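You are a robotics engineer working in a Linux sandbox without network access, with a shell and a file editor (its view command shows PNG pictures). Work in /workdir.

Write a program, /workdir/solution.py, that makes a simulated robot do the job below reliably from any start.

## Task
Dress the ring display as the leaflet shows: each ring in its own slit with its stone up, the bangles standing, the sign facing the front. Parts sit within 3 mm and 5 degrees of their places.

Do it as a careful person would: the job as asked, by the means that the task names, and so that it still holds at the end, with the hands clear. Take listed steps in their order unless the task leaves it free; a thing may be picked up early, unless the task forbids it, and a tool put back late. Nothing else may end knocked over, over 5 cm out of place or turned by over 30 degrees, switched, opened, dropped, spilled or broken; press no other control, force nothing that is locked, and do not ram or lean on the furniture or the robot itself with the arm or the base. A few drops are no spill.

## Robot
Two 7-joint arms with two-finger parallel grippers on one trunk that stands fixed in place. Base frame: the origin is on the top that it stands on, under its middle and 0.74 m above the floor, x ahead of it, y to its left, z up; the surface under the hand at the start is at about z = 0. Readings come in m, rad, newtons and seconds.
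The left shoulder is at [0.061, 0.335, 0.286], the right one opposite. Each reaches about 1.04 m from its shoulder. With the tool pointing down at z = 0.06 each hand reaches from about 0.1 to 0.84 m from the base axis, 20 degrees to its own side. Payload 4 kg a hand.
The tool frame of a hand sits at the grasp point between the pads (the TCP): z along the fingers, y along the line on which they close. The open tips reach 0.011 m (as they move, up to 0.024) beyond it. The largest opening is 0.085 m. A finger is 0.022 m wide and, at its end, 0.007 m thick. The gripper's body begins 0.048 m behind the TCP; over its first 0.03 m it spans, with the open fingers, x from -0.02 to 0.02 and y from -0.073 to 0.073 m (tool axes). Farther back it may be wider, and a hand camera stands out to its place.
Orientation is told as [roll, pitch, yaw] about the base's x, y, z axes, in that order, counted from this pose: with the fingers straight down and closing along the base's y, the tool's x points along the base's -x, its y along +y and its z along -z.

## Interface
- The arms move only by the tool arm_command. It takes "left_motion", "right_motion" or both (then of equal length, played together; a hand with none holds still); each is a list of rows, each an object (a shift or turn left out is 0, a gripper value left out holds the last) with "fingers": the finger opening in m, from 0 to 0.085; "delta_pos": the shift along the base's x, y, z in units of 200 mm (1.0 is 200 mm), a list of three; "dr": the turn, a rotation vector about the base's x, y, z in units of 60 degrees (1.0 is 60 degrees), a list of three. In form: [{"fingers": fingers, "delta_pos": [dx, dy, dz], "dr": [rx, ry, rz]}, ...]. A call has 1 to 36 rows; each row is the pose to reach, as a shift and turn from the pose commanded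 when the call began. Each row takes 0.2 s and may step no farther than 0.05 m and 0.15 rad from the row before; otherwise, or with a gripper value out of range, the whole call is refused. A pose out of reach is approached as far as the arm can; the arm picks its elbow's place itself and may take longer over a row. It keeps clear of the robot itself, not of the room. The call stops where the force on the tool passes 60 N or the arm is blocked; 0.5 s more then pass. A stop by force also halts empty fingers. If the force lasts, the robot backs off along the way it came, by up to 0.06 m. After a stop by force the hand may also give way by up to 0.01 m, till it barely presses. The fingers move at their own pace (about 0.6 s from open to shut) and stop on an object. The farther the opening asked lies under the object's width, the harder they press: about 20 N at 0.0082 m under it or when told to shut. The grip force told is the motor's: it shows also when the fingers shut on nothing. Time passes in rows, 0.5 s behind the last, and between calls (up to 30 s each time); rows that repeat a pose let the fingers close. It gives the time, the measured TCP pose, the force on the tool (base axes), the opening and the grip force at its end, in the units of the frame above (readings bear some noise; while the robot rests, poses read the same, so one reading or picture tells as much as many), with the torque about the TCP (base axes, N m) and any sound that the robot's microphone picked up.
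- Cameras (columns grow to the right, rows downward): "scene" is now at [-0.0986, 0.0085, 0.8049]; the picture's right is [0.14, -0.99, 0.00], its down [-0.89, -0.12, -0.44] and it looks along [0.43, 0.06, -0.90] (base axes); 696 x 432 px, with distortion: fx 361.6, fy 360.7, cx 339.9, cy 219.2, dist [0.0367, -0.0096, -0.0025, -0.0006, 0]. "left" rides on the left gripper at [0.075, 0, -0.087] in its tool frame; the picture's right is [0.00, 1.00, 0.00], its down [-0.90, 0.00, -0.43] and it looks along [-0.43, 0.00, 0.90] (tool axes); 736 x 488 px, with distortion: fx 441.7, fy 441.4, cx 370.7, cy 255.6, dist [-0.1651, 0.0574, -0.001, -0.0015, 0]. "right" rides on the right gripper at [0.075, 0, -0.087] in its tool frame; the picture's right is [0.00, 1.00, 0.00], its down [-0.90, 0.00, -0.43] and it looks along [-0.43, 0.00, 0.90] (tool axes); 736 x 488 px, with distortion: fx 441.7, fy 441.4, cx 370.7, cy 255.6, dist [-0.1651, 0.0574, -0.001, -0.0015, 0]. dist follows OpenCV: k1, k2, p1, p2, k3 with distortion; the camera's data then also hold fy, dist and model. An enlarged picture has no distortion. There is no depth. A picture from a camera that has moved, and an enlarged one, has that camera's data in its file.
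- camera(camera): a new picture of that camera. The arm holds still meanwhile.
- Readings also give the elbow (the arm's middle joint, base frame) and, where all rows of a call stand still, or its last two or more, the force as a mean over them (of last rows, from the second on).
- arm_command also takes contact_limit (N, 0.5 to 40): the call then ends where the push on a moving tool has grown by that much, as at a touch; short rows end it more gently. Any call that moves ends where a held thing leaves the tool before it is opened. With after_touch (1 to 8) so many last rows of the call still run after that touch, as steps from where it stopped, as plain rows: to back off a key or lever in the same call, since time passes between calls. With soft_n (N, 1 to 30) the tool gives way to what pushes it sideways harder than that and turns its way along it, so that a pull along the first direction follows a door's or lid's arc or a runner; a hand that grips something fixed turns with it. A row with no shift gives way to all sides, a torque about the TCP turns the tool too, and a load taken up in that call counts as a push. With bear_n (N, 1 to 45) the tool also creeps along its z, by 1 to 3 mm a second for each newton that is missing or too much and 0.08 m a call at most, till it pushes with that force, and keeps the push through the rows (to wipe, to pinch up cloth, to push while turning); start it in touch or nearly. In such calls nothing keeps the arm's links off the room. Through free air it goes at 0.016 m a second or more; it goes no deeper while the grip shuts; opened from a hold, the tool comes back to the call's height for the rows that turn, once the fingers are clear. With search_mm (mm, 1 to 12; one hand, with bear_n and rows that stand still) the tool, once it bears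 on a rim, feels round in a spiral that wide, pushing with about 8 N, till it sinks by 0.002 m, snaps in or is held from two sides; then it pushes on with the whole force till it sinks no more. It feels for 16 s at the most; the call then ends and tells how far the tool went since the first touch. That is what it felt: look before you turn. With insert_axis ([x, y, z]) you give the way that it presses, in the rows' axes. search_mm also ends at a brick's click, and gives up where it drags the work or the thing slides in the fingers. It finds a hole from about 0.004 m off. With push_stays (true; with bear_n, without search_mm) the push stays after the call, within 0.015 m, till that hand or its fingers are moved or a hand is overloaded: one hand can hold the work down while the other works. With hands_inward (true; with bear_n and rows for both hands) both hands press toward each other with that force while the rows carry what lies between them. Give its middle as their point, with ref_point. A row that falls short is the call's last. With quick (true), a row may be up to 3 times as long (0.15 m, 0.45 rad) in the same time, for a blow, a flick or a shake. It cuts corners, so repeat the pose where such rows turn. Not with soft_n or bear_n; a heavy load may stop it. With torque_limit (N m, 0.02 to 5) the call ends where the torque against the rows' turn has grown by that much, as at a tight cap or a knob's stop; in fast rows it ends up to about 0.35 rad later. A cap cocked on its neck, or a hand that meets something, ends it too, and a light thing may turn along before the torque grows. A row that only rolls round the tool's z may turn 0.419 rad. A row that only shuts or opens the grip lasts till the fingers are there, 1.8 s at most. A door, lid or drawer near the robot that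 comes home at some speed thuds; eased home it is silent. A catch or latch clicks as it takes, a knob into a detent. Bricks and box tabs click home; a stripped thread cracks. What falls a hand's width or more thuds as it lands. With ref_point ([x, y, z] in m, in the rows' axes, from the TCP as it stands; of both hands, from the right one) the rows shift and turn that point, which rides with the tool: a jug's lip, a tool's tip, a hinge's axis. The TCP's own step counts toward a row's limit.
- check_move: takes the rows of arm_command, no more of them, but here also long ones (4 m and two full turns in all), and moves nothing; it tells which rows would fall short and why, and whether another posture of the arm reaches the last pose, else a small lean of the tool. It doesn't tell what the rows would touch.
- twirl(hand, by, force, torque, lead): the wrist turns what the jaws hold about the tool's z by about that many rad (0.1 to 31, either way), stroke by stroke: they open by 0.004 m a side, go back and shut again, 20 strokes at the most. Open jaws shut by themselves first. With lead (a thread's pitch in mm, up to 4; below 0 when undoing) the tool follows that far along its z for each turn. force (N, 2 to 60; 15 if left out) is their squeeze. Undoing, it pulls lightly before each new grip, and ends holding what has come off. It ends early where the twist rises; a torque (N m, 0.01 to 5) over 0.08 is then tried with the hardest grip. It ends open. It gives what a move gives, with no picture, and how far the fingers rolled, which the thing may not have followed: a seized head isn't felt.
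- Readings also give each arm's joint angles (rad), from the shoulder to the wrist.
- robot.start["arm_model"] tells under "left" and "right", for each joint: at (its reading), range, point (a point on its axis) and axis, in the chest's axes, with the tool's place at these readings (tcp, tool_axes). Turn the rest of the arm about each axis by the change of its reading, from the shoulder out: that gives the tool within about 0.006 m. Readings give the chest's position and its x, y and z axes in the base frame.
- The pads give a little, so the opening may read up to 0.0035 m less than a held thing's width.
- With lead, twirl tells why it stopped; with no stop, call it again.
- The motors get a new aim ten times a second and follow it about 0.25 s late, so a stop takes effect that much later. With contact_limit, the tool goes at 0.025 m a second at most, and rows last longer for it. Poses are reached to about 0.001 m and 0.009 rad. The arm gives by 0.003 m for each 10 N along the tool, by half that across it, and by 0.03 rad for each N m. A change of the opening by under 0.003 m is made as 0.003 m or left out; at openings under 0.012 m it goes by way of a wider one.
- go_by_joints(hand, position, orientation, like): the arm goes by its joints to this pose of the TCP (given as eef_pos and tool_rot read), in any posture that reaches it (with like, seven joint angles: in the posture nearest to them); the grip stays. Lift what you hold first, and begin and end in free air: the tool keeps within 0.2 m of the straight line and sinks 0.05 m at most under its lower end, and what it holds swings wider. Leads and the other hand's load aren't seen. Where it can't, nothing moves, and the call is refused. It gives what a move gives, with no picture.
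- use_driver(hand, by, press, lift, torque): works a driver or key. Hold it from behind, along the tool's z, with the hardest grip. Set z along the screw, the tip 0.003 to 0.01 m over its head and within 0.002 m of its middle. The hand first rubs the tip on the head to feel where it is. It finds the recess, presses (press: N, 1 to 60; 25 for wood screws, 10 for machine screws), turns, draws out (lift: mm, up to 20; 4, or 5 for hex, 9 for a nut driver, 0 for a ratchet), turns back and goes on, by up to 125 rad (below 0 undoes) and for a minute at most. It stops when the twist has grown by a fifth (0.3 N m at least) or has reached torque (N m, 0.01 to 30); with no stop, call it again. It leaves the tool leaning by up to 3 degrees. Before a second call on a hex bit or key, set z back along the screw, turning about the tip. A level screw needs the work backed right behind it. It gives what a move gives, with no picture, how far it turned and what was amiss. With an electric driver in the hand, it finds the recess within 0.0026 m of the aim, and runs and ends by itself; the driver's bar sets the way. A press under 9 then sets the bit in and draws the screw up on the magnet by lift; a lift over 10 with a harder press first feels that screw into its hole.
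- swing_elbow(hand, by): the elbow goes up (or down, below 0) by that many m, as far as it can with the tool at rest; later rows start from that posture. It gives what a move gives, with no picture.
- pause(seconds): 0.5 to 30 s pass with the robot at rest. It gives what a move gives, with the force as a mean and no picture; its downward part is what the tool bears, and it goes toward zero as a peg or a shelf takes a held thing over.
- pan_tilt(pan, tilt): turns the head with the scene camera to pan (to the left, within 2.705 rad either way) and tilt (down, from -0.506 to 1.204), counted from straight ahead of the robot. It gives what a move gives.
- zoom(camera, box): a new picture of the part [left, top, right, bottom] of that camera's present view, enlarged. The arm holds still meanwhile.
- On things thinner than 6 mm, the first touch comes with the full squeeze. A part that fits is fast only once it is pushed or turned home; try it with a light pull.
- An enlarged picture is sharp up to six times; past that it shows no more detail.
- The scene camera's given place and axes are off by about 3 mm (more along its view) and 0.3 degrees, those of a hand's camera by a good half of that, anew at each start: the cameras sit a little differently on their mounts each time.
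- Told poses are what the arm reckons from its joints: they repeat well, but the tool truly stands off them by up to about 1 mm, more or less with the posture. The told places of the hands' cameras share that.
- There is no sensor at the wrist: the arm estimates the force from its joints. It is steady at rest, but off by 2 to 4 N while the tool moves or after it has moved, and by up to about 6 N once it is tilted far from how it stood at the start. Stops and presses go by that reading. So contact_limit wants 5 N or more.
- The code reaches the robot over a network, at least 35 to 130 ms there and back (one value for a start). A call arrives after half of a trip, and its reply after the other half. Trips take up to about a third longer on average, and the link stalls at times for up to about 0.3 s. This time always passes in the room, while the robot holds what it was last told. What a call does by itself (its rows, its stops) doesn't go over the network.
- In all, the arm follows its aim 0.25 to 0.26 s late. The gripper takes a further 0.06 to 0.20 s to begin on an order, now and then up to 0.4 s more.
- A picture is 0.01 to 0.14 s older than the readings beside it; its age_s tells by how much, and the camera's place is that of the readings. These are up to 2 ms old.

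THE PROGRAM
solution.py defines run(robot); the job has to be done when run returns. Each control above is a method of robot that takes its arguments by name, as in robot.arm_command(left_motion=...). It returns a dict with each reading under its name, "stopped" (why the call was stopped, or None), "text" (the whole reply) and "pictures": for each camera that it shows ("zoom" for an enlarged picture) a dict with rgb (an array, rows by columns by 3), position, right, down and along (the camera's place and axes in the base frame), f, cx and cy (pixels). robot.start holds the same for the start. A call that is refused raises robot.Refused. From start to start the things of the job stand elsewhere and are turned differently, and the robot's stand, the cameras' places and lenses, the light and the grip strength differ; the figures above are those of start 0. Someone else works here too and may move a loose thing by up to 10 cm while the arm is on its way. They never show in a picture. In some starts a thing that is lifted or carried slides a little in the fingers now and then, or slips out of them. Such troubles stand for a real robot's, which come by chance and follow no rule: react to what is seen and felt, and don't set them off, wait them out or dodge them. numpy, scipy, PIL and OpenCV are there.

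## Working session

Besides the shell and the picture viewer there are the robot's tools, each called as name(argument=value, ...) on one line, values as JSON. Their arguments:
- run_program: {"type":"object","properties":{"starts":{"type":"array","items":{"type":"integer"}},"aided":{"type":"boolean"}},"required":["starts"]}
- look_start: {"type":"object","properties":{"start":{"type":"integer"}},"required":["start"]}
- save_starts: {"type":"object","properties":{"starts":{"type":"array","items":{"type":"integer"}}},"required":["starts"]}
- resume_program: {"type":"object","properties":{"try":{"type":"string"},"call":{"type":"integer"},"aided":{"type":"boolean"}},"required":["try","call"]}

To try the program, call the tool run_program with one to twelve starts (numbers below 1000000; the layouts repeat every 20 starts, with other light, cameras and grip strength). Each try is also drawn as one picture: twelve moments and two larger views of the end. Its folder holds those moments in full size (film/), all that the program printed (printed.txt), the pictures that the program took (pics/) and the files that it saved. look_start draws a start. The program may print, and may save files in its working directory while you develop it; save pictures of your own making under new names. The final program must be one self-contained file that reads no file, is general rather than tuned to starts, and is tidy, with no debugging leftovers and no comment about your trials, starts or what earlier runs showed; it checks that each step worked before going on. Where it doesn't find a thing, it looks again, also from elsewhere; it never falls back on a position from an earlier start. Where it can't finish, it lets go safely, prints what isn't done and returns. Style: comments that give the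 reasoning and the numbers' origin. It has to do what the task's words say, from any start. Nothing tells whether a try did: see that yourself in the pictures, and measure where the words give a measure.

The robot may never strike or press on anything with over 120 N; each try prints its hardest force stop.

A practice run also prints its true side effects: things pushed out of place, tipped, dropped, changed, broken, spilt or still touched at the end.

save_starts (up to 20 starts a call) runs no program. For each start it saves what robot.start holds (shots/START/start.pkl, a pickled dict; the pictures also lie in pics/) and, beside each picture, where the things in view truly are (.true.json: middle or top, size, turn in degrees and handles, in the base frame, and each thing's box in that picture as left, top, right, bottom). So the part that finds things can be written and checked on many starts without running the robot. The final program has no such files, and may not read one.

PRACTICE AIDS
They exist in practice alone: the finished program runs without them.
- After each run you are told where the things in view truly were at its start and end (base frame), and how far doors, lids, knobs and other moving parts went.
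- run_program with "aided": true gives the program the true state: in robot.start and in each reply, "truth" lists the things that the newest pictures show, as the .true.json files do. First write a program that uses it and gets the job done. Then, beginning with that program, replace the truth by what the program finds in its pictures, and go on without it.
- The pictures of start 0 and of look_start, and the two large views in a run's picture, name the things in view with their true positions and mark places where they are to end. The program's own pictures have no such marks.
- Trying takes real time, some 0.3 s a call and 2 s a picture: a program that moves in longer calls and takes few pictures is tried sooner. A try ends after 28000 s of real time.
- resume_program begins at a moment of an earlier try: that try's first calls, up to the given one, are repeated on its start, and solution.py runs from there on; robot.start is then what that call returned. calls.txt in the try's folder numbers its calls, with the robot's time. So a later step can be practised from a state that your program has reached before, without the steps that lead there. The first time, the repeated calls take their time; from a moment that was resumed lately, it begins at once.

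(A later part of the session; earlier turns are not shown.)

```bash
cd /workdir; cat src/90_job.py
```

```text
# ---------------------------------------------------------------- the job

TALLEST = 85    # the top of the sign
TOUCH = 6       # N; the force reading wanders by up to 4 while the tool moves
PATIENCE = 12   # tries at one part before the others get their turn
ROUNDS = 2      # of such tries, before it is given up
# The slots leave about 0.6 mm a side, so a part that misses is tried again that much aside.
ASIDE = ((0, 0), (0, 0), (0.6, 0), (-0.6, 0), (0, 0.7), (0, -0.7))


def worked(action, *arguments):
    """Try an action. A picture with nothing to make out in it may end in a ValueError."""
    try:
        action(*arguments)
    except (Trouble, ValueError) as trouble:
        print(f"Setback: {trouble}.")
        return False
    return True


class Job:
    def __init__(self, robot):
        self.table = Table(robot)
        self.arms = [Arm(robot, side) for side in ("left", "right")]
        self.planner = Planner(self.table, self.arms)
        self.fumbles = 0    # steps that have not rid the fingers of what they hold

    # ---- getting about

    def other(self, arm):
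        return self.arms[arm is self.arms[0]]

    def obstacles(self, arm, without=None):
        other = self.other(arm)
        return np.vstack([self.table.obstacles(without or arm.load), placed_boxes(other.pose, hand_boxes(other.gap))])

    def travel(self, arm, *goals):
        """Go to the first of the goals to which there is a way."""
        if arm.parked:
            arm.go_by_joints(READY)
        for goal in goals:
            poses = arm.route(goal, self.obstacles(arm))
            if poses is not None:
                return arm.journey(poses)
            arm.failed.append(goal)
        if arm.aim[2, 3] < 200:
            # Backing out gives the next try more room to start from.
            arm.go(arm.aim @ pose(-25 * Z), 10, 2 * TOUCH)
        raise Trouble(f"no way for the {arm.side} arm")

    def park(self, arm):
        if not arm.parked:
            ready = arm.station(READY)
            self.travel(arm, ready, nudged(ready, (-40, 0, 20)), nudged(ready, (0, ready[1, 3], 20)))
            arm.go_by_joints(PARKED)

    def calibrate(self, arm):
        """Before an arm's first work its camera is checked against its fingers and the deck."""
        self.park(self.other(arm))
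        arm.fingers(OPEN)
        self.travel(arm, *[self.table.stand.pose @ pose((x, 0, z), turn * Z) @ DOWN
                           for turn in (np.pi, 0) for x, z in ((-10, 75), (30, 110))])
        for gap in (OPEN, 60, 40):
            arm.fingers(gap)
            picture = arm.picture()
            if arm.calibrate(picture):
                break
        view = arm.view(picture)
        if not self.anchor(arm, view, 5):
            arm.go(nudged(arm.aim, (10, 10, 10)))
            raise Trouble(f"the {arm.side} camera does not make out the deck")
        arm.white = self.table.deck_colour(view)

    # ---- seeing

    def hiding(self, arm, part):
        """What may hide some of a part from an arm's camera."""
        other = self.other(arm)
        hand = [] if other.parked else [Thing("hand", Shape([BAND], finger_boxes(other.gap)), other.pose)]
        return self.table.near(part.pose[:3, 3], part) + hand

    def anchor(self, arm, view, slack=1.2):
        """Bring the view and the arm's readings into agreement with the stand, if enough of it shows."""
        stand = self.table.stand
        others = [part for part in self.table.parts if part.pose is not None and apart(part.pose, arm.pose)[0] < 250]
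        found = fit(STAND, [view], stand.pose, slack, 0.25 * DEG, others, tries=int(10 * slack))
        if found.quality < 0.45 or found.coverage < 0.08:
            return False
        correction = stand.pose @ inv(found.pose)
        view.camera = correction @ view.camera
        arm.shift((correction @ arm.pose - arm.pose)[:3, 3])
        return True

    def look(self, arm):
        view = arm.look()
        self.anchor(arm, view)
        return view

    def see(self, arm, part, views, shift, turn, final=True):
        """Measure a part in an arm's views. If it is not there and the look is final, it is lost."""
        def merit(found):
            return found.score + sum(TINT / 3 * part.match(view, found.pose) for view in views)

        others, kind = self.hiding(arm, part), part.kind
        fits = [fit(part.shape, views, part.pose, shift, turn, others, 60)]
        # A seat or the ground fixes a part better than a picture can, unless the picture speaks against that.
        seats = [seat.pose for seat in self.table.seats(part) if apart(seat.pose, part.pose)[0] < 7]
        if seats:
            rolled = [fit(part.shape, views, guess, kind.play[:3], np.array(kind.play[3:]) * DEG,
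                          others, 12, seats[0][:3, :3]) for guess in part.seated(seats[0])]
            fits.append(max(rolled, key=merit))
        elif part not in self.held():
            lying = self.table.lying(part, fits[0].pose)
            distance, angle = apart(lying, fits[0].pose)
            if distance < 4 and angle < 15 * DEG:
                fits.append(fit(part.shape, views, lying, (2, 2, 0.4), np.array([0.7, 0.7, 4]) * DEG, others))
        found = fits[-1] if merit(fits[-1]) > merit(fits[0]) - 0.03 * len(views) else fits[0]
        # A flat part in the other hand is seen edge on, and half hidden.
        edge_on = kind in (SIGNS, BANGLES) and part in self.held()
        if seats:
            # The hand's shadow shifts all colours, so the part need only look more like itself than like its fellows.
            likes = {other: max(other.match(view, found.pose) for view in views)
                     for other in self.table.parts if other.shape is part.shape}
            mistaken = likes[part] < 0.5 * max(likes.values())
        else:
            mistaken = found.evenness < 0.3 and not edge_on
        # Sunk in its recess, a host shows fewer clear edges.
        least = kind.least * (0.8 if edge_on or seats and not kind.homes else 1)
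        if mistaken or part.bare(views[0], found.pose) or found.quality < least or found.coverage < 0.15:
            if final and part not in self.held():
                part.miss()
            raise Trouble(f"the {part.name} is not where it was")
        part.settle(found.pose)

    def see_host(self, arm, host, view):
        """A host has some play in its own place, and is pushed about by what goes into it."""
        if host is not self.table.stand:
            found = fit(host.shape, [view], host.pose, (0.6, 0.6, 0.02), np.array([0.02, 0.02, 0.7]) * DEG,
                        self.hiding(arm, host))
            if found.coverage > 0.1 and found.quality > 0.8 * host.kind.least:
                host.pose = found.pose
            elif found.coverage > 0.3:
                host.lose()
                raise Trouble(f"the {host.name} is not where it was")

    def see_load(self, arm, view):
        """Measure how the part lies in the fingers. They fix it sideways, but it can slide and swing."""
        part, axes = arm.load, arm.pose[:3, :3]
        if part.kind is BANGLES and arm.gap < 10:
            return  # Edge on it shows too little; and being round, it finds its own way into the slot.
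        pivot = apply(inv(arm.hold), (tip(arm.gap) - 3) * Z[None])[0]

        def near(guesses, slide, tilt, tries):
            return fit(part.shape, [view], guesses, (slide, 0.3, slide), np.array([part.kind.askew, tilt, 2]) * DEG,
                       (), tries, axes, pivot)

        close, wide = near(part.pose, 1, 2, 24), near(part.pose @ part.kind.twists, 5, 10, 120)
        # The grip is trusted unless the picture clearly speaks against it, and less with every fumble.
        found = wide if wide.score > close.score + 0.04 - 0.015 * self.fumbles else close
        if found.quality < part.kind.least:
            slid = [nudged(part.pose @ pose(pivot), axes @ (x, 0, 3), axes @ Y * tilt * DEG) @ pose(-pivot)
                    for x in np.array([-0.4, 0, 0.4]) * part.shape.radius for tilt in range(-60, 61, 20)]
            found = max(found, near(slid, 5, 10, 126), key=lambda one: one.score)
        if found.quality < 0.8 * part.kind.least:
            raise Trouble(f"the {part.name} is not to be seen between the fingers")
        arm.hold, part.pose = inv(arm.pose) @ found.pose, found.pose

    def bring(self, arm, at):
        """Carry the load to a pose and measure it there. Returns the view."""
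        tool = at @ inv(arm.hold)
        self.travel(arm, tool @ pose((0, 5, -10)))
        earlier = arm.look()
        arm.go(tool, 5, TOUCH)
        view = self.look(arm)
        # What has kept its place in the picture moves with the hand.
        self.see_load(arm, view.keeping(steady(view, earlier)))
        return view

    def survey(self):
        for arm in self.arms:
            self.park(arm)
        self.table.survey()

    def find(self, part):
        """Survey the table; if the part does not show, go over the table with a hand's camera."""
        self.survey()
        last = HUB if part.last is None else part.last[:2, 3]
        spots = sorted(grid((220, 400), range(-450, 451, 180), [0])[:, :2], key=lambda spot: norm(spot - last))
        for spot in [last] + spots:
            if part.pose is None:
                self.search_from(*spot)
        if part.pose is None:
            part.tries += PATIENCE - 2
            raise Trouble(f"the {part.name} is not to be found")

    def hover(self, x, y, z):
        """Bring the hand that gets there best to a point, or near it, for a look. Returns its arm, or None."""
        shifts, yaws, _ = grid((0, 30, 60), np.arange(8) * np.pi / 4, [0]).T
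        inward = unit(np.array([HUB[0] - x, HUB[1] - y, 0]))
        tools = pose((x, y, z) + np.outer(shifts, inward), np.outer(yaws, Z)) @ DOWN
        costs = np.array([arm.effort(tools) + 2 * arm.parked + shifts / 8 for arm in self.arms])
        costs[:, hand_room(tools, OPEN, self.table.obstacles()) < 5] = np.inf
        if np.isinf(costs).all():
            return None
        which, tool = np.unravel_index(costs.argmin(), costs.shape)
        arm = self.arms[which]
        self.park(self.other(arm))
        arm.fingers(OPEN)
        self.travel(arm, tools[tool])
        return arm

    def search_from(self, x, y):
        with suppress(Trouble):
            if arm := self.hover(x, y, 170):
                self.table.search(overhead([self.look(arm)], (x - 220, y - 220, x + 220, y + 220), 20, 0.7))

    def inspect(self, part):
        """Measure a part from two sides, without taking it."""
        if arm := self.hover(*part.pose[:2, 3], TALLEST + 35):
            views = [self.look(arm)]
            self.travel(arm, *nudged(arm.aim, np.outer((35, -35), Y)))
            self.see(arm, part, views + [self.look(arm)], 3, 12 * DEG)

    # ---- handling

    def check_room(self, arm, part, tool, gap):
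        room, reach = hand_room(tool[None], gap, self.obstacles(arm, part))[0], arm.posture(tool[None])[0]
        if room < 0.3 - part.daring or reach < -8:
            arm.failed.append(tool)
            raise Trouble(f"no room or no reach for the hand at the {part.name}")

    def approach(self, arm, part, grip):
        """Come up to the part in two steps, measuring it at each. Returns the tool's pose
        for the grip, or None if the part turns out to sit in its place."""
        gap = opening(part.pose @ grip.tool, grip.width, self.obstacles(arm, part))
        # How far the tool has to stand back for the fingertips to be clear of the part.
        outline = np.vstack([corners(solid) for solid in part.shape.solids])
        clear = min(tip(gap) - apply(inv(grip.tool), outline)[:, 2].min(), 25) + 5
        # The first look is from above all that stands on the table, in case the part is not as
        # it seemed, and from one side, since a bangle or the sign shows only its edge from the grip.
        tool = part.pose @ grip.tool @ pose(-(clear + 20) * Z)
        tool = nudged(tool, max(TALLEST + tip(gap) + 15 - tool[2, 3], 0) * Z)
        looks = tool @ pose(np.outer((30, -30, 0), Y))
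        self.travel(arm, *looks[np.argsort(arm.effort(looks) + (0, 0, 3))])
        arm.fingers(gap)
        views = [self.look(arm)]
        self.see(arm, part, views, 3, 7 * DEG)
        if not part.done:
            self.travel(arm, self.reach_for(arm, part, grip, gap) @ pose(-clear * Z))
            self.see(arm, part, views + [arm.look()], 1, 3 * DEG)
        return None if part.done else self.reach_for(arm, part, grip, gap)

    def reach_for(self, arm, part, grip, gap):
        """The tool's pose for a grip on the part as it was seen last, if that grip still suits."""
        grip = self.table.suited(part, grip)
        tool = part.pose @ grip.tool
        if apart(tool, arm.aim)[1] > 20 * DEG or np.isinf(grip.cost):
            raise Trouble(f"the {part.name} lies otherwise than it seemed to")
        self.check_room(arm, part, tool, gap)
        return tool

    def give_up_grip(self, arm, tool, why):
        arm.failed.append(tool)
        arm.go(arm.aim @ pose(-25 * Z), 10)
        raise Trouble(why)

    def grasp(self, arm, part, grip, tool):
        gap = arm.gap
        # The fingertips swing forward as they shut.
        swing_out = tip(grip.width) - tip(gap)
        touched = arm.go(tool @ pose((swing_out + 2.5) * grip.flat * Z), 2, TOUCH)
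        if touched and (inv(arm.pose) @ tool)[2, 3] > 1.5:
            self.give_up_grip(arm, tool, f"the fingers met something on their way to the {part.name}")
        if touched or grip.flat:
            arm.go(arm.aim @ pose(((inv(arm.aim) @ arm.pose)[2, 3] - swing_out - 0.2) * Z))
        else:
            arm.trim(tool, TOUCH)
            if apart(tool, arm.pose)[0] > 1.8 + 0.3 * part.tries:
                self.give_up_grip(arm, tool, f"the hand does not get to the {part.name}")
        arm.fingers(0)
        if not max(grip.width - 3.5, 0.8) < arm.gap < grip.width + 2:
            arm.fingers(gap)
            self.give_up_grip(arm, tool, f"the fingers did not shut on the {part.name} as they should")
        # The fingers centre the part and square it to themselves.
        hold, meant = inv(arm.pose) @ part.pose, inv(tool) @ part.pose
        arm.hold = nudged(hold, (meant - hold)[1, 3] * Y, swing(hold[:3, :3] @ meant[1, :3], Y))
        arm.load, arm.shut_at, part.daring = part, arm.gap, 0

    def take(self, part, plan):
        """Take the part and lift it: slowly out of its slot, then above whatever may lie about."""
        arm = plan.arm
        self.park(self.other(arm))
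        tool = self.approach(arm, part, plan.grip)
        if tool is not None:
            self.grasp(arm, part, plan.grip, tool)
            part.tries += 1
            lowest = apply(part.pose, corners(part.shape.bounds))[:, 2].min()
            arm.go(nudged(arm.aim, 14 * Z), 4)
            arm.go(nudged(arm.aim, max(30 - lowest, 8) * Z), 15)

    def release(self, arm):
        """Open by the least step first: while the part settles, the fingers keep it from toppling."""
        gap = opening(arm.pose, arm.gap + 1, self.obstacles(arm))
        arm.load = None
        arm.fingers(*[arm.gap + 3.4] * 5, max(gap, 13))
        arm.go(arm.aim @ pose(-30 * Z), 10)

    def sound(self, arm, at_rim):
        """Edge on, the camera cannot tell how far a sign or a bangle has slid down in the
        fingers. A touch on the rim beside its slot can."""
        beside = at_rim @ pose((arm.gap + 2.5) * X)
        arm.go(nudged(beside, 18 * Z) @ inv(arm.hold), 4, TOUCH)
        if arm.go(nudged(beside, -4 * Z) @ inv(arm.hold), 1.5, TOUCH):
            arm.hold = inv(arm.pose) @ nudged(arm.load.pose, (beside - arm.load.pose)[2, 3] * Z)
        arm.go(nudged(beside, 18 * Z) @ inv(arm.hold), 5)

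    def put(self, plan):
        """Bring the load into the place, let it go and see how it sits."""
        arm, part, place = plan.arm, plan.arm.load, plan.place
        turn = inv(nudged(place.pose, place.drop * Z)) @ plan.goal

        def above(height):
            return nudged(place.pose @ turn, (*ASIDE[self.fumbles], height))

        view = self.bring(arm, above(place.depth + 12))
        self.see_host(arm, place.host, view)
        distance, angle = apart(above(place.depth + 12), part.pose)
        if distance > 5 or angle > 7 * DEG:
            raise Trouble(f"the {part.name} has slid in the fingers")
        gap = arm.gap
        self.check_room(arm, part, above(place.drop) @ inv(arm.hold), gap + 4)
        if not arm.go(above(place.depth + 4) @ inv(arm.hold), 4, TOUCH):
            arm.go(above(place.drop or -3) @ inv(arm.hold), 1.5, TOUCH)
        # Halfway in, a part is sure to be in its slot. A ring that slides changes the opening.
        slid = part.sort == "ring" and abs(arm.gap - gap) > 0.15
        if slid or part.pose[2, 3] > above(max(place.drop + place.depth, 5) / 2)[2, 3]:
            arm.go(above(place.depth + 12) @ inv(arm.hold), 5)
            if part.kind in (SIGNS, BANGLES):
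                self.sound(arm, above(place.depth))
            raise Trouble(f"the {part.name} did not go in")
        self.release(arm)
        part.pose = nudged(part.pose, -place.drop * Z)
        view = self.look(arm)
        self.see_host(arm, place.host, view)
        self.see(arm, part, [view], 1.2, 3 * DEG, final=False)

    def hand_over(self, plan):
        giver, taker, part = plan.arm, self.other(plan.arm), plan.arm.load
        self.bring(giver, plan.goal)
        self.grasp(taker, part, plan.next_grip, self.approach(taker, part, plan.next_grip))
        self.release(giver)
        self.park(giver)

    def set_down(self, arm):
        """Lower the load, however it hangs, onto open felt until it touches, and let it go."""
        part = arm.load
        with suppress(Trouble):
            self.park(self.other(arm))
            self.travel(arm, *[nudged(arm.aim, spot + (part.shape.radius + 15) * Z - part.pose[:3, 3], turn * DEG * Z)
                               for turn in (0, 40, -40) for spot in self.planner.open_spots(part)])
        with suppress(Trouble):
            arm.go(nudged(arm.aim, -part.pose[2, 3] * Z), 3, TOUCH)
        if arm.load:
            self.release(arm)
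        part.lose()

    # ---- the whole

    def held(self):
        return [arm.load for arm in self.arms if arm.load]

    def next_part(self):
        """The part in hand, else the first of the leaflet's that can be got on with."""
        waiting = [part for part in self.table.parts if not part.done and part.tries < ROUNDS * PATIENCE
                   and (part.pose is None or self.table.ready(part))]
        return min(self.held() or waiting, key=lambda part: part.tries // PATIENCE, default=None)

    def step(self, part):
        """Do the next thing for a part, from whatever state it is in."""
        holders = [arm for arm in self.arms if arm.load is part]
        plan = None if part.pose is None else self.planner.plan(part)
        if holders and (not plan or self.fumbles >= len(ASIDE)):
            self.set_down(holders[0])
        elif holders:
            self.park(self.other(plan.arm))
            (self.put if plan.place else self.hand_over)(plan)
        elif plan:
            self.take(part, plan)
        elif part.pose is None:
            self.find(part)
        else:
            self.inspect(part)
            if part.daring == 3 and not part.done:
                part.miss()     # What no grip can reach may be a trick of the pictures.
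            part.daring = min(part.daring + 0.8, 3)
            raise Trouble(f"no room for the fingers at the {part.name}")

    def work(self):
        sign = latest = self.table.parts[-1]
        while part := self.next_part():
            was_held, latest = bool(self.held()), part
            if not worked(self.step, part):
                part.tries += 1
            self.fumbles = self.fumbles + 1 if was_held and self.held() else 0
        if latest is not sign:
            sign.done = False   # It may have crept meanwhile, so it gets another look.

    def insist(self, action, *arguments):
        """Try an action a few times over. Returns whether it worked."""
        return any(worked(action, *arguments) for _ in range(4))

    def run(self):
        if self.insist(self.survey) and all(self.insist(self.calibrate, arm) for arm in self.arms):
            # A survey with the hands clear tells whether everything has stayed where it was put.
            for _ in range(8):
                self.work()
                if self.insist(self.survey) and not self.next_part():
                    break
        undone = [part.name for part in self.table.parts if not part.done]
        print(f"Not done: {', '.join(undone)}." if undone else "The display is dressed.")


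def run(robot):
    Job(Controls(robot)).run()
```

```bash
cd /workdir; sed -n '205,330p' runs/041_start130/events.txt | cut -c1-210
```

```text
 683 1839.9 DROPPED [331.8 -47.7  77.1]
 697 1847.6 SURVEY (268.0 0.0 24.1|0.0 0.0 0.0) sign (375.8 -46.1 26.3|8.2 -62.7 -9.9)
 697 1847.6 TAKE sign (375.8 -46.1 26.3|8.2 -62.7 -9.9) right w70 c12.0 C30 tool (353.2 -45.8 44.8|-0.0 -15.0 178.4) -> (365.6 81.8 116.1|0.7 -39.0 63.8) HANDOVER (371.7 95.0 124.1|-38.9 -2.5 -28.1)
 703 1871.7   anchor right True q0.66 c0.39 s0.14 bias [ 0.2 -0.7 -0.5]
 703 1871.7   see sign (378.1 -44.7 24.8|-46.8 -68.3 49.1) *q0.63 c0.46 s0.11 m0.92  T [376 -47  18] tilt 104
 703 1871.7 TROUBLE no room or no reach for the hand at the sign
 703 1871.7 TAKE sign (378.1 -44.7 24.8|-46.8 -68.3 49.1) left w70 c13.5 C35 tool (357.8 -44.7 37.6|0.0 -0.0 -177.7) -> (366.8 -74.8 112.5|-11.1 -38.1 -47.3) HANDOVER (377.9 -91.0 126.3|37.9 -11.8 39.7)
 712 1885.8   anchor left True q0.69 c0.30 s0.11 bias [-0.  -0.5  0.1]
 712 1885.8   see sign (376.2 -46.5 17.9|0.2 -76.2 -0.3) *q0.81 c0.35 s0.14 m0.91  T [376 -47  18] tilt 104
 716 1888.7   see sign (376.1 -46.4 17.7|1.6 -76.5 -1.7) *q0.80 c0.79 s0.39 m0.91  T [376 -47  18] tilt 104
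 716 1888.7 TROUBLE no room or no reach for the hand at the sign
 716 1888.7 TAKE sign (376.1 -46.4 17.7|1.6 -76.5 -1.7) left w70 c9.0 C34 tool (355.7 -46.4 30.0|-0.0 -0.0 179.9) -> (363.5 -77.6 112.4|0.0 -38.3 -65.1) HANDOVER (371.5 -94.6 124.4|38.3 0.2 24.7)
 721 1892.1   anchor left True q0.70 c0.30 s0.12 bias [-0.  -0.8  0.1]
 721 1892.1   see sign (376.1 -46.5 17.7|1.1 -76.5 -1.2) *q0.81 c0.43 s0.22 m0.92  T [376 -47  18] tilt 104
 725 1894.7   see sign (376.1 -46.7 17.7|-1.1 -76.4 1.2) *q0.83 c0.67 s0.35 m0.92  T [376 -47  18] tilt 104
 728 1900.3   grasp gap 69.6 err (-0.3 -0.2 0.1|0.0 0.0 -0.2)
 730 1902.7 PUT sign (375.9 -46.2 54.6|-1.1 -76.4 1.4) left w70 c0.0 C19 tool (355.2 -46.4 62.3|0.0 0.0 -179.6) -> (372.0 -75.2 107.8|-18.6 -34.8 -34.4) HANDOVER (374.6 -97.6 128.9|38.7 -3.7 29.5)
 738 1912.5   anchor left True q0.65 c0.21 s0.07 bias [-0.2 -0.4 -0.2]
 738 1912.5   load d (-0.1 -0.0 0.8|-0.1 -0.1 -0.1) *q0.63 c0.26 s0.08 / q0.61 c0.27 s0.08 T [360 -69  91] tilt 138
 745 1926.8   anchor right False q0.41 c0.33 s0.04 bias [ 0.2 -0.7 -0.5]
 745 1926.8   see sign (360.3 -70.2 90.4|18.8 -37.8 121.7) *q0.54 c0.49 s0.12 m0.76  T [360 -69  91] tilt 138
 749 1929.2   see sign (360.2 -69.6 89.9|19.0 -37.7 121.9) *q0.60 c0.80 s0.24 m0.88  T [360 -69  91] tilt 138
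 751 1934.5   grasp gap 2.7 err (0.5 0.1 -0.1|-0.1 -0.1 -0.2)
 751 1934.5   release  F [-1.1  2.6  0.3]
 755 1940.3   swing  [0.277, 0.278, 0.643]
 758 1950.3 PUT sign (360.2 -69.6 89.9|19.0 -37.7 121.9) right w3 c0.0 C3 tool (373.6 -97.2 129.4|37.8 -4.0 28.7) -> (320.0 -48.7 108.7|-0.0 -24.1 -90.0) 
 768 1965.1   anchor right True q0.58 c0.30 s0.08 bias [-0.  -0.2 -0.5]
 768 1965.1   load d (-0.1 -0.1 -0.1|0.2 -0.0 -0.3) *q0.56 c0.22 s0.05 / q0.56 c0.22 s0.06 off (-0.8 0.3 22.0|0.3 0.1 -0.4)T [319 -68  85] tilt 180
 770 1970.5   touch F [-1.9  0.5 -0.8] off (0.2 -0.3 0.3|-0.1 0.1 0.0)
 770 1970.5   release off (0.2 -0.3 0.3|-0.1 0.1 0.0) F [-1.9  0.5 -0.8]
 774 1974.9   anchor right True q0.55 c0.29 s0.07 bias [-0.1 -0.2 -0.4]
 774 1974.9   see sign (319.9 -68.2 62.7|0.0 0.2 0.1) q0.64 c0.34 s0.11 / *q0.65 c0.34 s0.12 m0.71 DONE off (-0.1 -0.2 0.1|0.0 0.2 0.1) T [320 -68  64] tilt 180
 788 1984.7 SURVEY (268.0 0.0 24.1|0.0 0.0 0.0) 
 795 2002.2   grasp gap 2.7 err (-0.6 0.0 0.1|-0.1 0.0 -0.1)
 800 2006.5   lose sign q0.74 c0.34 v1.00 / q0.55 c0.35 v1.00
 800 2006.5 DROPPED [337.3 -38.3  89.1]
 814 2014.3 SURVEY (268.0 0.0 24.1|0.0 0.0 0.0) sign (327.2 -37.2 63.2|-7.7 -5.2 -3.4)
 814 2014.3 TAKE sign (327.2 -37.2 63.2|-7.7 -5.2 -3.4) right w3 c0.0 C3 tool (323.6 -31.1 106.4|5.2 -7.6 -94.1) -> (320.0 -68.0 106.4|0.0 0.0 -90.0) 
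 820 2042.7   anchor right True q0.56 c0.24 s0.06 bias [ 0.  -0.5 -0.3]
 820 2042.7   see sign (325.5 -36.6 62.6|-21.1 -13.2 1.8) *q0.61 c0.22 s0.05 m0.85  T [347 -41  28] tilt 118
 824 2045.7   lose sign q0.61 c0.22 v1.00 / q0.35 c0.62 v1.00
 824 2045.7 TROUBLE the sign is not where it was
 838 2055.1 SURVEY (268.0 0.0 24.1|0.0 0.0 0.0) sign (328.2 -37.3 61.6|-8.3 -5.1 -3.6)
 838 2055.1 TAKE sign (328.2 -37.3 61.6|-8.3 -5.1 -3.6) right w3 c0.0 C3 tool (324.7 -30.8 104.8|5.2 -8.2 -94.4) -> (320.0 -68.0 106.4|0.0 0.0 -90.0) 
 844 2083.8   anchor right True q0.57 c0.24 s0.06 bias [ 0.1 -0.3 -0.3]
 844 2083.8   see sign (326.5 -37.3 61.2|-21.7 -13.5 2.9) *q0.60 c0.21 s0.05 m0.83  T [347 -41  28] tilt 118
 848 2087.0   lose sign q0.60 c0.21 v1.00 / q0.34 c0.55 v1.00
 848 2087.0 TROUBLE the sign is not where it was
 862 2096.3 SURVEY (268.0 0.0 24.1|0.0 0.0 0.0) sign (297.0 -42.0 21.6|91.2 -59.7 179.1)
 862 2096.3 NO PLAN sign
 868 2124.8   anchor right True q0.52 c0.28 s0.06 bias [ 0.2 -0.3 -0.5]
 872 2127.2   anchor right True q0.59 c0.27 s0.08 bias [ 0.2 -0.4 -0.1]
 872 2127.2   see sign (290.5 -43.0 22.6|36.8 -72.1 -130.0) *q0.53 c0.59 s0.11 m0.86  T [347 -41  28] tilt 118
 872 2127.2 TROUBLE no room for the fingers at the sign
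 872 2127.2 NO PLAN sign
 877 2131.3   anchor right True q0.51 c0.31 s0.06 bias [ 0.1 -0.3 -0.4]
 881 2133.7   anchor right True q0.57 c0.30 s0.08 bias [ 0.1 -0.4 -0.6]
 881 2133.7   lose sign q0.57 c0.30 v1.00 / q0.42 c0.41 v1.00
 881 2133.7 TROUBLE the sign is not where it was
 894 2141.3 SURVEY (268.0 0.0 24.1|0.0 0.0 0.0) sign None
 900 2169.8   anchor right True q0.55 c0.42 s0.10 bias [-0.3 -0.2 -0.5]
 900 2169.8 SEARCHED 290 -43 lost []
 900 2169.8 TAKE sign (346.6 -40.7 26.6|179.6 60.8 -180.0) right w75 c4.5 C26 tool (346.5 -19.7 39.5|-0.0 0.0 -89.6) -> (339.6 61.5 100.9|58.5 11.8 -7.1) HANDOVER (367.7 109.1 112.2|59.1 -5.9 -176.5)
 905 2195.1   anchor right True q0.67 c0.25 s0.09 bias [-0.1 -0.5 -0.3]
 905 2195.1   see sign (346.6 -40.7 26.8|179.9 61.3 -179.7) *q0.57 c0.80 s0.21 m0.83  T [347 -41  28] tilt 118
 907 2197.1   swing  [0.2171, -0.203, 0.6549]
 910 2199.3   see sign (346.6 -40.7 27.3|179.3 61.6 179.8) *q0.60 c1.61 s0.49 m0.93  T [347 -41  28] tilt 118
 915 2208.8 TROUBLE the fingers did not shut on the sign as they should
 915 2208.8 TAKE sign (346.6 -40.7 27.3|179.3 61.6 179.8) right w75 c4.5 C29 tool (346.5 -19.7 39.5|0.0 -0.0 90.5) -> (339.0 59.6 96.3|-59.2 -0.1 180.0) HANDOVER (375.0 107.7 112.4|59.2 -0.3 -179.8)
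 921 2217.4   anchor right False q0.30 c0.18 s-0.00 bias [-0.1 -0.5 -0.3]
 921 2217.4   lose sign q0.30 c0.18 v1.00 / q0.40 c0.82 v1.00
 921 2217.4 TROUBLE the sign is not where it was
 923 2219.7   swing  [0.1839, -0.139, 0.6389]
 935 2227.4   lose orange ring q0.53 c0.65 v1.00 / q0.17 c0.66 v0.16
 935 2227.4   lose red ring q0.17 c0.66 v0.16 / q0.44 c0.66 v1.00
 935 2227.4   lose pearl ring q0.37 c0.66 v1.00 / q0.48 c0.59 v1.00
 935 2227.4   lose black ring q0.48 c0.59 v1.00 / q0.17 c0.65 v0.34
 935 2227.4   lose gold bangle q0.42 c0.70 v1.00 / q0.32 c0.73 v1.00
 935 2227.4   lose silver bangle q0.32 c0.73 v1.00 / q0.32 c0.74 v0.90
 935 2227.4 SURVEY (268.0 0.0 24.1|0.0 0.0 0.0) orange ring (242.3 83.2 41.5|-4.7 -2.9 -0.0); red ring None; pearl ring (284.3 84.7 41.7|-76.2 -3.1 5.3); black ring (384.4 -18.7 13.7|125.9 85.9 -142.2); gold ba
 935 2227.4 TAKE orange ring (242.3 83.2 41.5|-4.7 -2.9 -0.0) right w12 c0.0 C3 tool (235.6 86.0 75.7|4.7 2.9 180.0) -> (217.5 83.0 77.5|0.0 0.0 180.0) 
 941 2266.0   anchor right False q0.28 c0.21 s-0.01 bias [-0.1 -0.5 -0.3]
 941 2266.0   see orange ring (241.0 84.5 40.1|-4.2 -0.2 1.5) *q0.40 c0.66 s0.06 / q0.39 c0.74 s0.04 m0.80 off (18.5 1.5 -2.0|-4.2 -0.2 1.5) T [242  84  46] tilt 4
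 945 2269.0   see orange ring (242.2 84.0 43.0|-4.4 -0.9 2.1) *q0.42 c1.39 s0.14 / q0.37 c1.41 s0.03 m0.82 off (19.7 1.0 0.9|-4.4 -0.9 2.1) T [242  84  46] tilt 4
 947 2272.4   grasp gap 12.4 err (-0.0 0.0 -0.4|0.2 0.3 -0.1)
 949 2274.5 PUT orange ring (242.1 83.9 65.5|-4.2 -0.9 2.2) right w12 c0.0 C0 tool (236.4 86.3 100.3|4.2 1.2 -177.8) -> (217.5 83.0 77.9|-0.0 0.3 -180.0) 
 956 2278.7   anchor right False q0.38 c0.11 s0.00 bias [-0.1 -0.5 -0.3]
 956 2278.7   load d (0.1 -0.4 -0.2|-0.4 0.3 -0.9) *q0.47 c0.81 s0.14 / q0.47 c0.82 s0.14 off (0.6 -0.7 21.8|-0.5 0.4 -1.0)T [223  82  67] tilt 2
 956 2278.7   host d (-1.4 1.3 0.0|-0.0 -0.0 1.1) q0.43 c0.74 s0.06
 958 2283.0   release off (0.1 -0.3 0.8|-0.0 -0.1 -0.2) F [-1.5  0.1 -1.4]
 962 2287.3   anchor right False q0.36 c0.12 s-0.00 bias [-0.1 -0.5 -0.3]
 962 2287.3   host d (-0.2 0.3 0.0|0.0 -0.0 0.1) q0.42 c0.75 s0.09
 962 2287.3 TROUBLE the orange ring is not where it was
 962 2287.3 TAKE orange ring (221.2 83.3 42.1|-0.0 -0.1 0.9) right w12 c0.0 C1 tool (216.1 83.2 76.7|0.0 0.1 -179.1) -> (215.8 83.7 77.5|-0.0 0.0 -178.8) 
 967 2291.0   anchor right False q0.37 c0.11 s0.00 bias [-0.1 -0.5 -0.3]
 967 2291.0   lose orange ring q0.07 c0.59 v0.00 / q0.08 c0.56 v0.28
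 967 2291.0 TROUBLE the orange ring is not where it was
 980 2298.7   lose pink ring q0.53 c0.64 v1.00 / q0.47 c0.66 v1.00
 980 2298.7   lose pearl ring q0.47 c0.66 v1.00 / q0.26 c0.59 v1.00
 980 2298.7   lose block q0.42 c0.66 v1.00 / q0.38 c0.82 v1.00
 980 2298.7 SURVEY (268.0 0.0 24.1|0.0 0.0 0.0) orange ring None; red ring (262.7 83.9 41.8|-4.9 1.2 3.9); pink ring (283.8 84.3 41.9|-4.1 0.7 3.2); pearl ring (310.0 85.4 33.0|1.5 1.7 0.6); block None; gold ba
 986 2321.6   anchor left False q0.41 c0.14 s0.01 bias [-0.2 -0.4 -0.2]
 986 2321.6 SEARCHED 221 83 lost ['block', 'gold bangle']
 986 2321.6 NO PLAN orange ring
 991 2335.6   anchor left False q0.38 c0.07 s0.00 bias [-0.2 -0.4 -0.2]
 995 2337.9   anchor left False q0.41 c0.06 s0.00 bias [-0.2 -0.4 -0.2]
 995 2337.9   see orange ring (183.5 104.3 11.8|-0.5 79.2 52.3) q0.57 c0.84 s0.14 / *q0.47 c1.18 s0.19 m0.21  T [184 108  13] tilt 80
 995 2337.9 TROUBLE no room for the fingers at the orange ring
 995 2337.9 NO PLAN orange ring
1000 2341.5   anchor left False q0.41 c0.06 s0.00 bias [-0.2 -0.4 -0.2]
1004 2343.8   anchor left False q0.46 c0.07 s0.01 bias [-0.2 -0.4 -0.2]
1004 2343.8   see orange ring (182.3 105.0 12.2|5.0 80.4 44.6) q0.60 c0.95 s0.28 / *q0.57 c1.15 s0.29 m0.27  T [184 108  13] tilt 80
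1004 2343.8 TROUBLE no room for the fingers at the orange ring
1004 2343.8 TAKE orange ring (182.3 105.0 12.2|5.0 80.4 44.6) right w21 c2.7 C44 tool (177.3 105.1 33.3|0.0 -0.0 179.6) -> (339.5 245.8 32.9|-0.1 1.4 -130.0) REFUGE
1013 2357.9   anchor right False q0.34 c0.10 s-0.00 bias [-0.1 -0.5 -0.3]
1013 2357.9   see orange ring (181.8 105.1 12.2|2.2 79.9 49.2) q0.51 c0.69 s0.14 / *q0.48 c0.68 s0.12 m0.32  T [184 108  13] tilt 80
1017 2360.7   see orange ring (181.9 105.2 12.4|1.2 80.0 50.6) q0.51 c1.16 s0.24 / *q0.48 c1.16 s0.20 m0.27  T [184 108  13] tilt 80
1018 2364.1   touch F [-1.4 -1.2 -0.1] 
1020 2366.1   grasp gap 20.8 err (0.5 0.4 -0.2|0.0 -0.2 0.1)
1022 2368.4 PUT orange ring (182.1 105.1 51.0|1.2 80.0 50.5) right w21 c0.0 C35 tool (177.7 104.4 72.1|0.0 -0.2 -170.7) -> (340.1 246.3 33.0|-0.3 0.5 -130.0) REFUGE
1029 2375.0   anchor right False q0.34 c0.02 s0.01 bias [-0.1 -0.5 -0.3]
1029 2375.0   load d (1.0 -0.4 0.1|-0.4 -2.7 -0.6) *q0.40 c0.81 s0.07 / q0.42 c0.86 s0.10 T [344 254  24] tilt 79
1031 2379.4   touch F [-0.9  0.1 -0.5] 
1031 2379.4   release  F [-0.9  0.1 -0.5]
1035 2384.0   anchor right False q0.40 c0.02 s0.01 bias [-0.1 -0.5 -0.3]
1035 2384.0   see orange ring (343.4 250.9 12.1|1.4 79.5 88.0) q0.44 c0.97 s0.13 / *q0.44 c0.97 s0.14 m0.27  T [344 254  13] tilt 80
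```

```bash
cd /workdir; cat src/00_head.py src/20_shapes.py src/40_gripper.py
```

```text
"""Dress the ring display as its leaflet shows.

Lengths are in mm and angles in rad. A pose is a 4x4 matrix into the base frame.

Every thing is found by fitting a model of its edges to the pictures: first in the
scene camera's, then in those of the hand that takes it. A held part is measured
again, together with its place, just before it goes in, and checked afterwards.
"""
import itertools
from contextlib import suppress
from dataclasses import dataclass, field, replace
from functools import cached_property

import cv2
import numpy as np
from numpy.lib.stride_tricks import sliding_window_view
from numpy.linalg import inv, norm
from scipy.spatial import KDTree
from scipy.spatial.transform import Rotation

DEG = np.pi / 180
X, Y, Z = np.eye(3)


class Trouble(Exception):
    """A step did not work out; the job decides whether to try again."""


class Controls:
    """The robot's controls, with a refusal raised as trouble like any other."""

    def __init__(self, robot):
        self.robot, self.start = robot, robot.start

    def __getattr__(self, name):
        def control(**arguments):
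            try:
                return getattr(self.robot, name)(**arguments)
            except self.robot.Refused as refusal:
                raise Trouble(f"{name} was refused: {refusal}") from None

        return control


# ---------------------------------------------------------------- shapes

class Shape:
    """A thing's edges, for finding it, and its solid boxes, for keeping clear of it.

    An edge point has a place, a direction and, where the edge is the outline of a
    rounded rod, the two half axes of the rod's section and the side that it lies on.
    The tinted points are those whose colour tells the thing from others of its shape.
    """

    def __init__(self, edges, solids, pockets=(), opaque=None, tinted=()):
        self.edges, self.tinted = np.vstack(edges), np.reshape(tinted, (-1, 3))
        self.points, self.tangents, self.axis_a, self.axis_b = np.split(self.edges, 4, axis=1)
        self.pockets = np.reshape(pockets, (-1, 2, 3))
        self.opaque = np.reshape(solids if opaque is None else opaque, (-1, 2, 3))
        # A recess takes a finger, and light. A slot is too narrow for either.
        self.recesses = self.pockets[np.ptp(self.pockets, axis=1)[:, :2].min(1) > 22]
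        for recess in self.recesses:
            solids = [slab for solid in solids for slab in carved(solid, recess)]
        self.solids = np.array(solids)
        self.bounds = np.array([self.solids[:, 0].min(0), self.solids[:, 1].max(0)])
        self.radius = norm(corners(self.bounds), axis=1).max()

    def outline(self, eyes):
        """The edge points as seen from each eye, and the normals of their planes of sight."""
        planes = unit(np.cross(self.tangents, self.points - eyes))
        a, b = (np.sum(planes * axis, -1, keepdims=True) for axis in (self.axis_a, self.axis_b))
        return self.points + (a * self.axis_a + b * self.axis_b) / (np.hypot(a, b) + 1e-9), planes

    def hides(self, points, eyes, own=False):
        """Which points the shape covers from the eyes. What stands in a slot is lost in its shadow."""
        if not len(self.opaque):
            return np.zeros(points.shape[:-1], bool)
        ways = unit(eyes - points)
        free = np.zeros(points.shape[:-1] + (1,))
        hollows = self.pockets if own else self.recesses
        if len(hollows):
            enter, leave = ray_spans(points, ways, hollows + [[-0.2], [0.2]])
            free = np.where((enter <= 0) & (leave > 0), leave, 0).max(-1, keepdims=True)
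        enter, leave = ray_spans(points, ways, self.opaque + ([[0.15], [-0.15]] if own else 0))
        return (leave > np.maximum(enter, free)).any(-1)


def line(a, b, spacing, rod=0):
    """Edge points along a straight edge, or along the left-hand outline of a rod of that radius."""
    a, b = np.array(a, float), np.array(b, float)
    count = max(round(norm(b - a) / spacing), 2)
    along = unit(b - a)
    first = unit(np.cross(along, Z if abs(along[2]) < 0.9 else X))
    points = a + (b - a) * (np.arange(count)[:, None] + 0.5) / count
    return np.hstack([points, np.tile([*along, *rod * first, *rod * np.cross(along, first)], (count, 1))])


def rim(a_box, spacing, level=1):
    """The four edges round a box's top, or with level 0 round its bottom."""
    (x0, y0, _), (x1, y1, _) = a_box
    ring = [(x, y, a_box[level, 2]) for x, y in ((x0, y0), (x1, y0), (x1, y1), (x0, y1), (x0, y0))]
    return np.vstack([line(a, b, spacing) for a, b in zip(ring, ring[1:])])


def box_edges(a_box, spacing):
    uprights = [line((x, y, a_box[0, 2]), (x, y, a_box[1, 2]), spacing)
                for x in a_box[:, 0] for y in a_box[:, 1]]
    # The foot is often lost in its own shadow, so it gets fewer points.
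    return np.vstack([rim(a_box, spacing), rim(a_box, 2 * spacing, 0)] + uprights)


def hoop(centre, normal, radius, count, radial, axial, sides=(1, -1)):
    """Both outlines of a round band whose section has these half widths."""
    first = unit(np.cross(normal, Y))
    angles = np.linspace(0, 2 * np.pi, count, endpoint=False)[:, None]
    out = np.cos(angles) * first + np.sin(angles) * np.cross(normal, first)
    return np.vstack([np.hstack([centre + radius * out, side * np.cross(normal, out), radial * out,
                                 np.tile(axial * normal, (count, 1))]) for side in sides])


def slotted(body, slots, spacing, lined=False, tinted=()):
    """A box with slots in its top. A lined slot has a rolled lip along either side."""
    edges = [box_edges(body, spacing)] + [rim(slot, spacing) for slot in slots]
    for (x0, y0, _), (x1, y1, top) in slots if lined else ():
        edges += [line((x1 - 2, y0 + 2, top - 1.4), (x1 - 2, y1 - 2, top - 1.4), 0.7 * spacing, 1),
                  line((x0 + 2, y1 - 2, top - 1.4), (x0 + 2, y0 + 2, top - 1.4), 0.7 * spacing, 1)]
    return Shape(edges, [body], slots, tinted=tinted)


def joined(*shapes):
    return Shape([shape.edges for shape in shapes], np.vstack([shape.opaque for shape in shapes]),
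                 np.vstack([shape.pockets for shape in shapes]))


def row_of(xs, x, y, z):
    return np.array([box(x, y, z) + (centre, 0, 0) for centre in xs])


# All sizes were measured in close pictures of the things. As a part sits on the deck,
# its x points to the back and its z up.
SLITS = (-31.5, -10.5, 10.5, 31.5)
BANGLE_SLOTS = (-16, 16)
FRAME_HOLLOW = box(46.8, 20.3, (-5.5, 9.1))
FRAME = Shape([box_edges(box(48.9, 22.35, (-9.5, 9.1)), 6), rim(FRAME_HOLLOW, 6), rim(FRAME_HOLLOW, 8, 0)],
              [box(48.9, 22.35, (-9.5, 9.1))], [FRAME_HOLLOW], tinted=grid((-25, 0, 25), (-8, 0, 8), [-5.5]))
PAD = slotted(box(46, 19.5, 9), row_of(SLITS, 5.25, 12.6, (-2, 9)), 6, True, grid((-41, 0, 41), (-14, 0, 14), [9]))
BLOCK = slotted(box(35, 29, 13), row_of(BANGLE_SLOTS, 6.6, 26.1, (-2, 13)), 6, True,
                grid((-29, 0, 29), (-18, 0, 18), [13]))
CARD = box(1.5, 35, 37.5)
SIGN = Shape([line((x, -35, z), (x, 35, z), 4) for x in (-1.5, 1.5) for z in (-37.5, 37.5)]
             + [line((x, y, -37.5), (x, y, 37.5), 4) for x in (-1.5, 1.5) for y in (-35, 35)]
             # The printed border, which stops well short of the foot.
             + [line((-1.5, -31.4, z), (-1.5, 31.4, z), 4) for z in (-25, 33.9)]
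             + [line((-1.5, y, -25), (-1.5, y, 33.9), 4) for y in (-31.4, 31.4)]
             # Seen edge on, only the short edges tell where it is.
             + [line((-1, y, z), (1, y, z), 0.4) for y in (-35, 35) for z in (-37.5, 37.5)], [CARD],
             tinted=grid([-1.5], (-28, 0, 28), (-31, -12, 29)))
BANGLE = Shape([hoop(0, X, 29.7, 70, 1, 3)] + [line(-1.5 * end, 1.5 * end, 0.4, 30.7) for end in (X, -X)],
               [box(3, 30.7, 13), box(3, 23, 23), box(3, 13, 30.7)],
               opaque=(), tinted=hoop(0, X, 30, 24, 0, 0, (1,))[:, :3])
BAND = hoop(0, X, 9.4, 32, 0.85, 1.3)
BAND_BOXES = [box(1.6, 10.3, 5), box(1.6, 8, 8), box(1.6, 5, 10.3)]
RING = Shape([BAND, hoop(13.2 * Z, Z, 5, 30, 0.8, 0.9, (-1,)), hoop(13.9 * Z, Z, 4.65, 22, 0, 0, (1,))],
             BAND_BOXES + [box(5.7, 5.7, (11, 16.6))],
             opaque=[box(3.7, 1.5, (11.5, 13.6)), box(1.5, 3.7, (11.5, 13.6)), box(2.8, 2.8, (11.5, 13.6))],
             tinted=np.vstack([hoop(15.8 * Z, Z, 1.4, 5, 0, 0, (1,)), hoop(14.8 * Z, Z, 3.3, 10, 0, 0, (1,))])[:, :3])
PEARL_RING = Shape([BAND] + [hoop(13.9 * Z, normal, 0, 16, 4.8, 4.8, (1,)) for normal in (X, Z)],
                   BAND_BOXES + [box(4.8, 4.8, (9.1, 18.7))], opaque=[box(2.5, 2.5, (11.4, 16.4))],
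                   tinted=hoop(15 * Z, Z, 1.8, 7, 0, 0, (1,))[:, :3])

# The deck and the holders stand fixed on a felt board. The origin is the middle of the deck's top.
DECK_TOP, FELT = 24.1, -15.6
FRAME_RECESSES = [box(50, 23.5, (-5, 0)) + (-14, y, 0) for y in (83, 16)]
BLOCK_RECESS = box(36, 30, (-5, 0)) + (-14, -68, 0)
RECESSES = FRAME_RECESSES + [BLOCK_RECESS]
SOCKET = np.array([52, -68, 0])
DECK = joined(Shape([box_edges(box(75, 125, (FELT, 0)), 12)]
                    + [rim(recess, 8, level) for recess in RECESSES for level in (0, 1)],
                    [box(75, 125, (FELT, 0))], RECESSES),
              slotted(box(8, 42, (0, 11)) + SOCKET, [box(2.05, 35.85, (1, 11)) + SOCKET], 7))
BOARD = box((-100, 140), 350, (-DECK_TOP, FELT))
RING_HOLDERS, HOLDER_SLITS = np.array([(-35, -185, 0), (-35, -250, 0)]), (-42, -14, 14, 42)
BANGLE_HOLDER, HOLDER_SLOTS = np.array([82, -205, 0]), (-19, 19)
SIGN_HOLDER = np.array([115, 40, 0])
STAND = joined(DECK,
               Shape([rim(BOARD - Z, 20), rim(box((-94, 134), 344, (FELT, FELT)), 20)], [BOARD]),
               *[slotted(box(56, 18, (FELT, 0)) + holder, row_of(HOLDER_SLITS, 5.5, 12.7, (-11, 0)) + holder, 14)
                 for holder in RING_HOLDERS],
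               slotted(box(38, 30, (FELT, 2)) + BANGLE_HOLDER,
                       row_of(HOLDER_SLOTS, 5.75, 26.1, (-12, 2)) + BANGLE_HOLDER, 14),
               slotted(box(8, 42, (FELT, -5.5)) + SIGN_HOLDER, [box(2.05, 35.85, (-15, -5.5)) + SIGN_HOLDER], 14))

# Two more things to keep clear of: the leaflet, known by the grid of its panels, and a basket.
LEAFLET = Shape([line((0, -202, z), (0, 202, z), 12) for z in (7.6, 95, 183, 271)]
                + [line((0, y, 0), (0, y, 271), 12) for y in (-210, -202, 0, 202, 210)]
                + [line((0, -210, 0), (0, 210, 0), 12)], [box((0, 60), 212, (0, 303))], opaque=())
BASKET = Shape([line((-110, y, z), (110, y, z), 10) for y, z in ((117, 84), (113, 0), (-117, 84), (-113, 0))]
               + [line((x, -90, z), (x, 90, z), 10) for x, z in ((142, 84), (137, 0), (-142, 84), (-137, 0))],
               [box(146, 121, (0, 95))], opaque=[box(132, 108, (0, 80))])


# ---------------------------------------------------------------- gripper

OPEN = 85
DOWN = pose(turn=np.pi * Y)     # fingers down, closing along y, the camera toward the robot

# Tool frame: the body, its flange, the cable plug, the two cameras and the wrist.
HAND_BOXES = np.array([box(20, 42, (-95, -48)), box(36, 36, (-355, -95)), box((-60, -35), 16, (-125, -80)),
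                       box((55, 98), 19, (-117, -78)), box((35, 78), 47, (-165, -130))])


def tip(gap):
    """How far the fingertips reach beyond the TCP: they swing on links 57.5 long."""
    return np.sqrt(57.5 ** 2 - (gap / 2 - 5.7) ** 2) - 33


def mirrored(boxes):
    return np.array(list(boxes) + [np.sort(a_box * (1, -1, 1), axis=0) for a_box in boxes])


def finger_boxes(gap):
    """Both fingers: the pad, its backing, and the links, which widen toward the body."""
    y, z = gap / 2, tip(gap)
    return mirrored([box(11, (y, y + 7.4), (z - 38, z)),
                     box(8, (y + 7, y + 13.5), (z - 42, z - 6)),
                     box(14, (y, y + 22), (z - 50, z - 34)),
                     box(15, (y, y + 33), (z - 62, z - 42)),
                     box(17, (y, y + 45 - gap / 6), (z - 75, z - 54)),
                     box(20, (12, 66 + gap / 12), (-85, -48 - gap / 20))])


def hand_boxes(gap):
    return np.vstack([finger_boxes(gap), HAND_BOXES])


def finger_hulls(gap):
    """Points whose convex hulls cover the fingers. The pads' tips are rounded, radius 4.5."""
    boxes = finger_boxes(gap)
    pads = boxes[:, 1, 2] == tip(gap)
    return [corners(a_box) for a_box in boxes[~pads]] + [
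        np.vstack([corners(pad + [(inset, 0, 0), (-inset, 0, -back)]) for inset, back in ((0, 4), (1.2, 1.2), (4, 0))])
        for pad in boxes[pads]]


def finger_outline(gap):
    """The edges of the pads that stand against the background in the hand's own camera."""
    inner, outer, end, edges = gap / 2 - 0.15, gap / 2 + 6.5, tip(gap), []
    for side in (1, -1):
        # The tip's corner is rounded.
        right, left = sorted((side * (inner + 1.3), side * (outer - 1)))
        edges += [line((6.5, right, end - 4.5), (6.5, left, end - 4.5), 0.5, 4.5),
                  line((11, side * outer, end - 12), (11, side * outer, end - 4), 2),
                  line((-10.6, side * inner, end - 30), (-10.6, side * inner, end - 5), 2),
                  line((-7, side * inner, end), (7, side * inner, end), 1.5)]
    return Shape(edges, finger_boxes(gap), opaque=())
```

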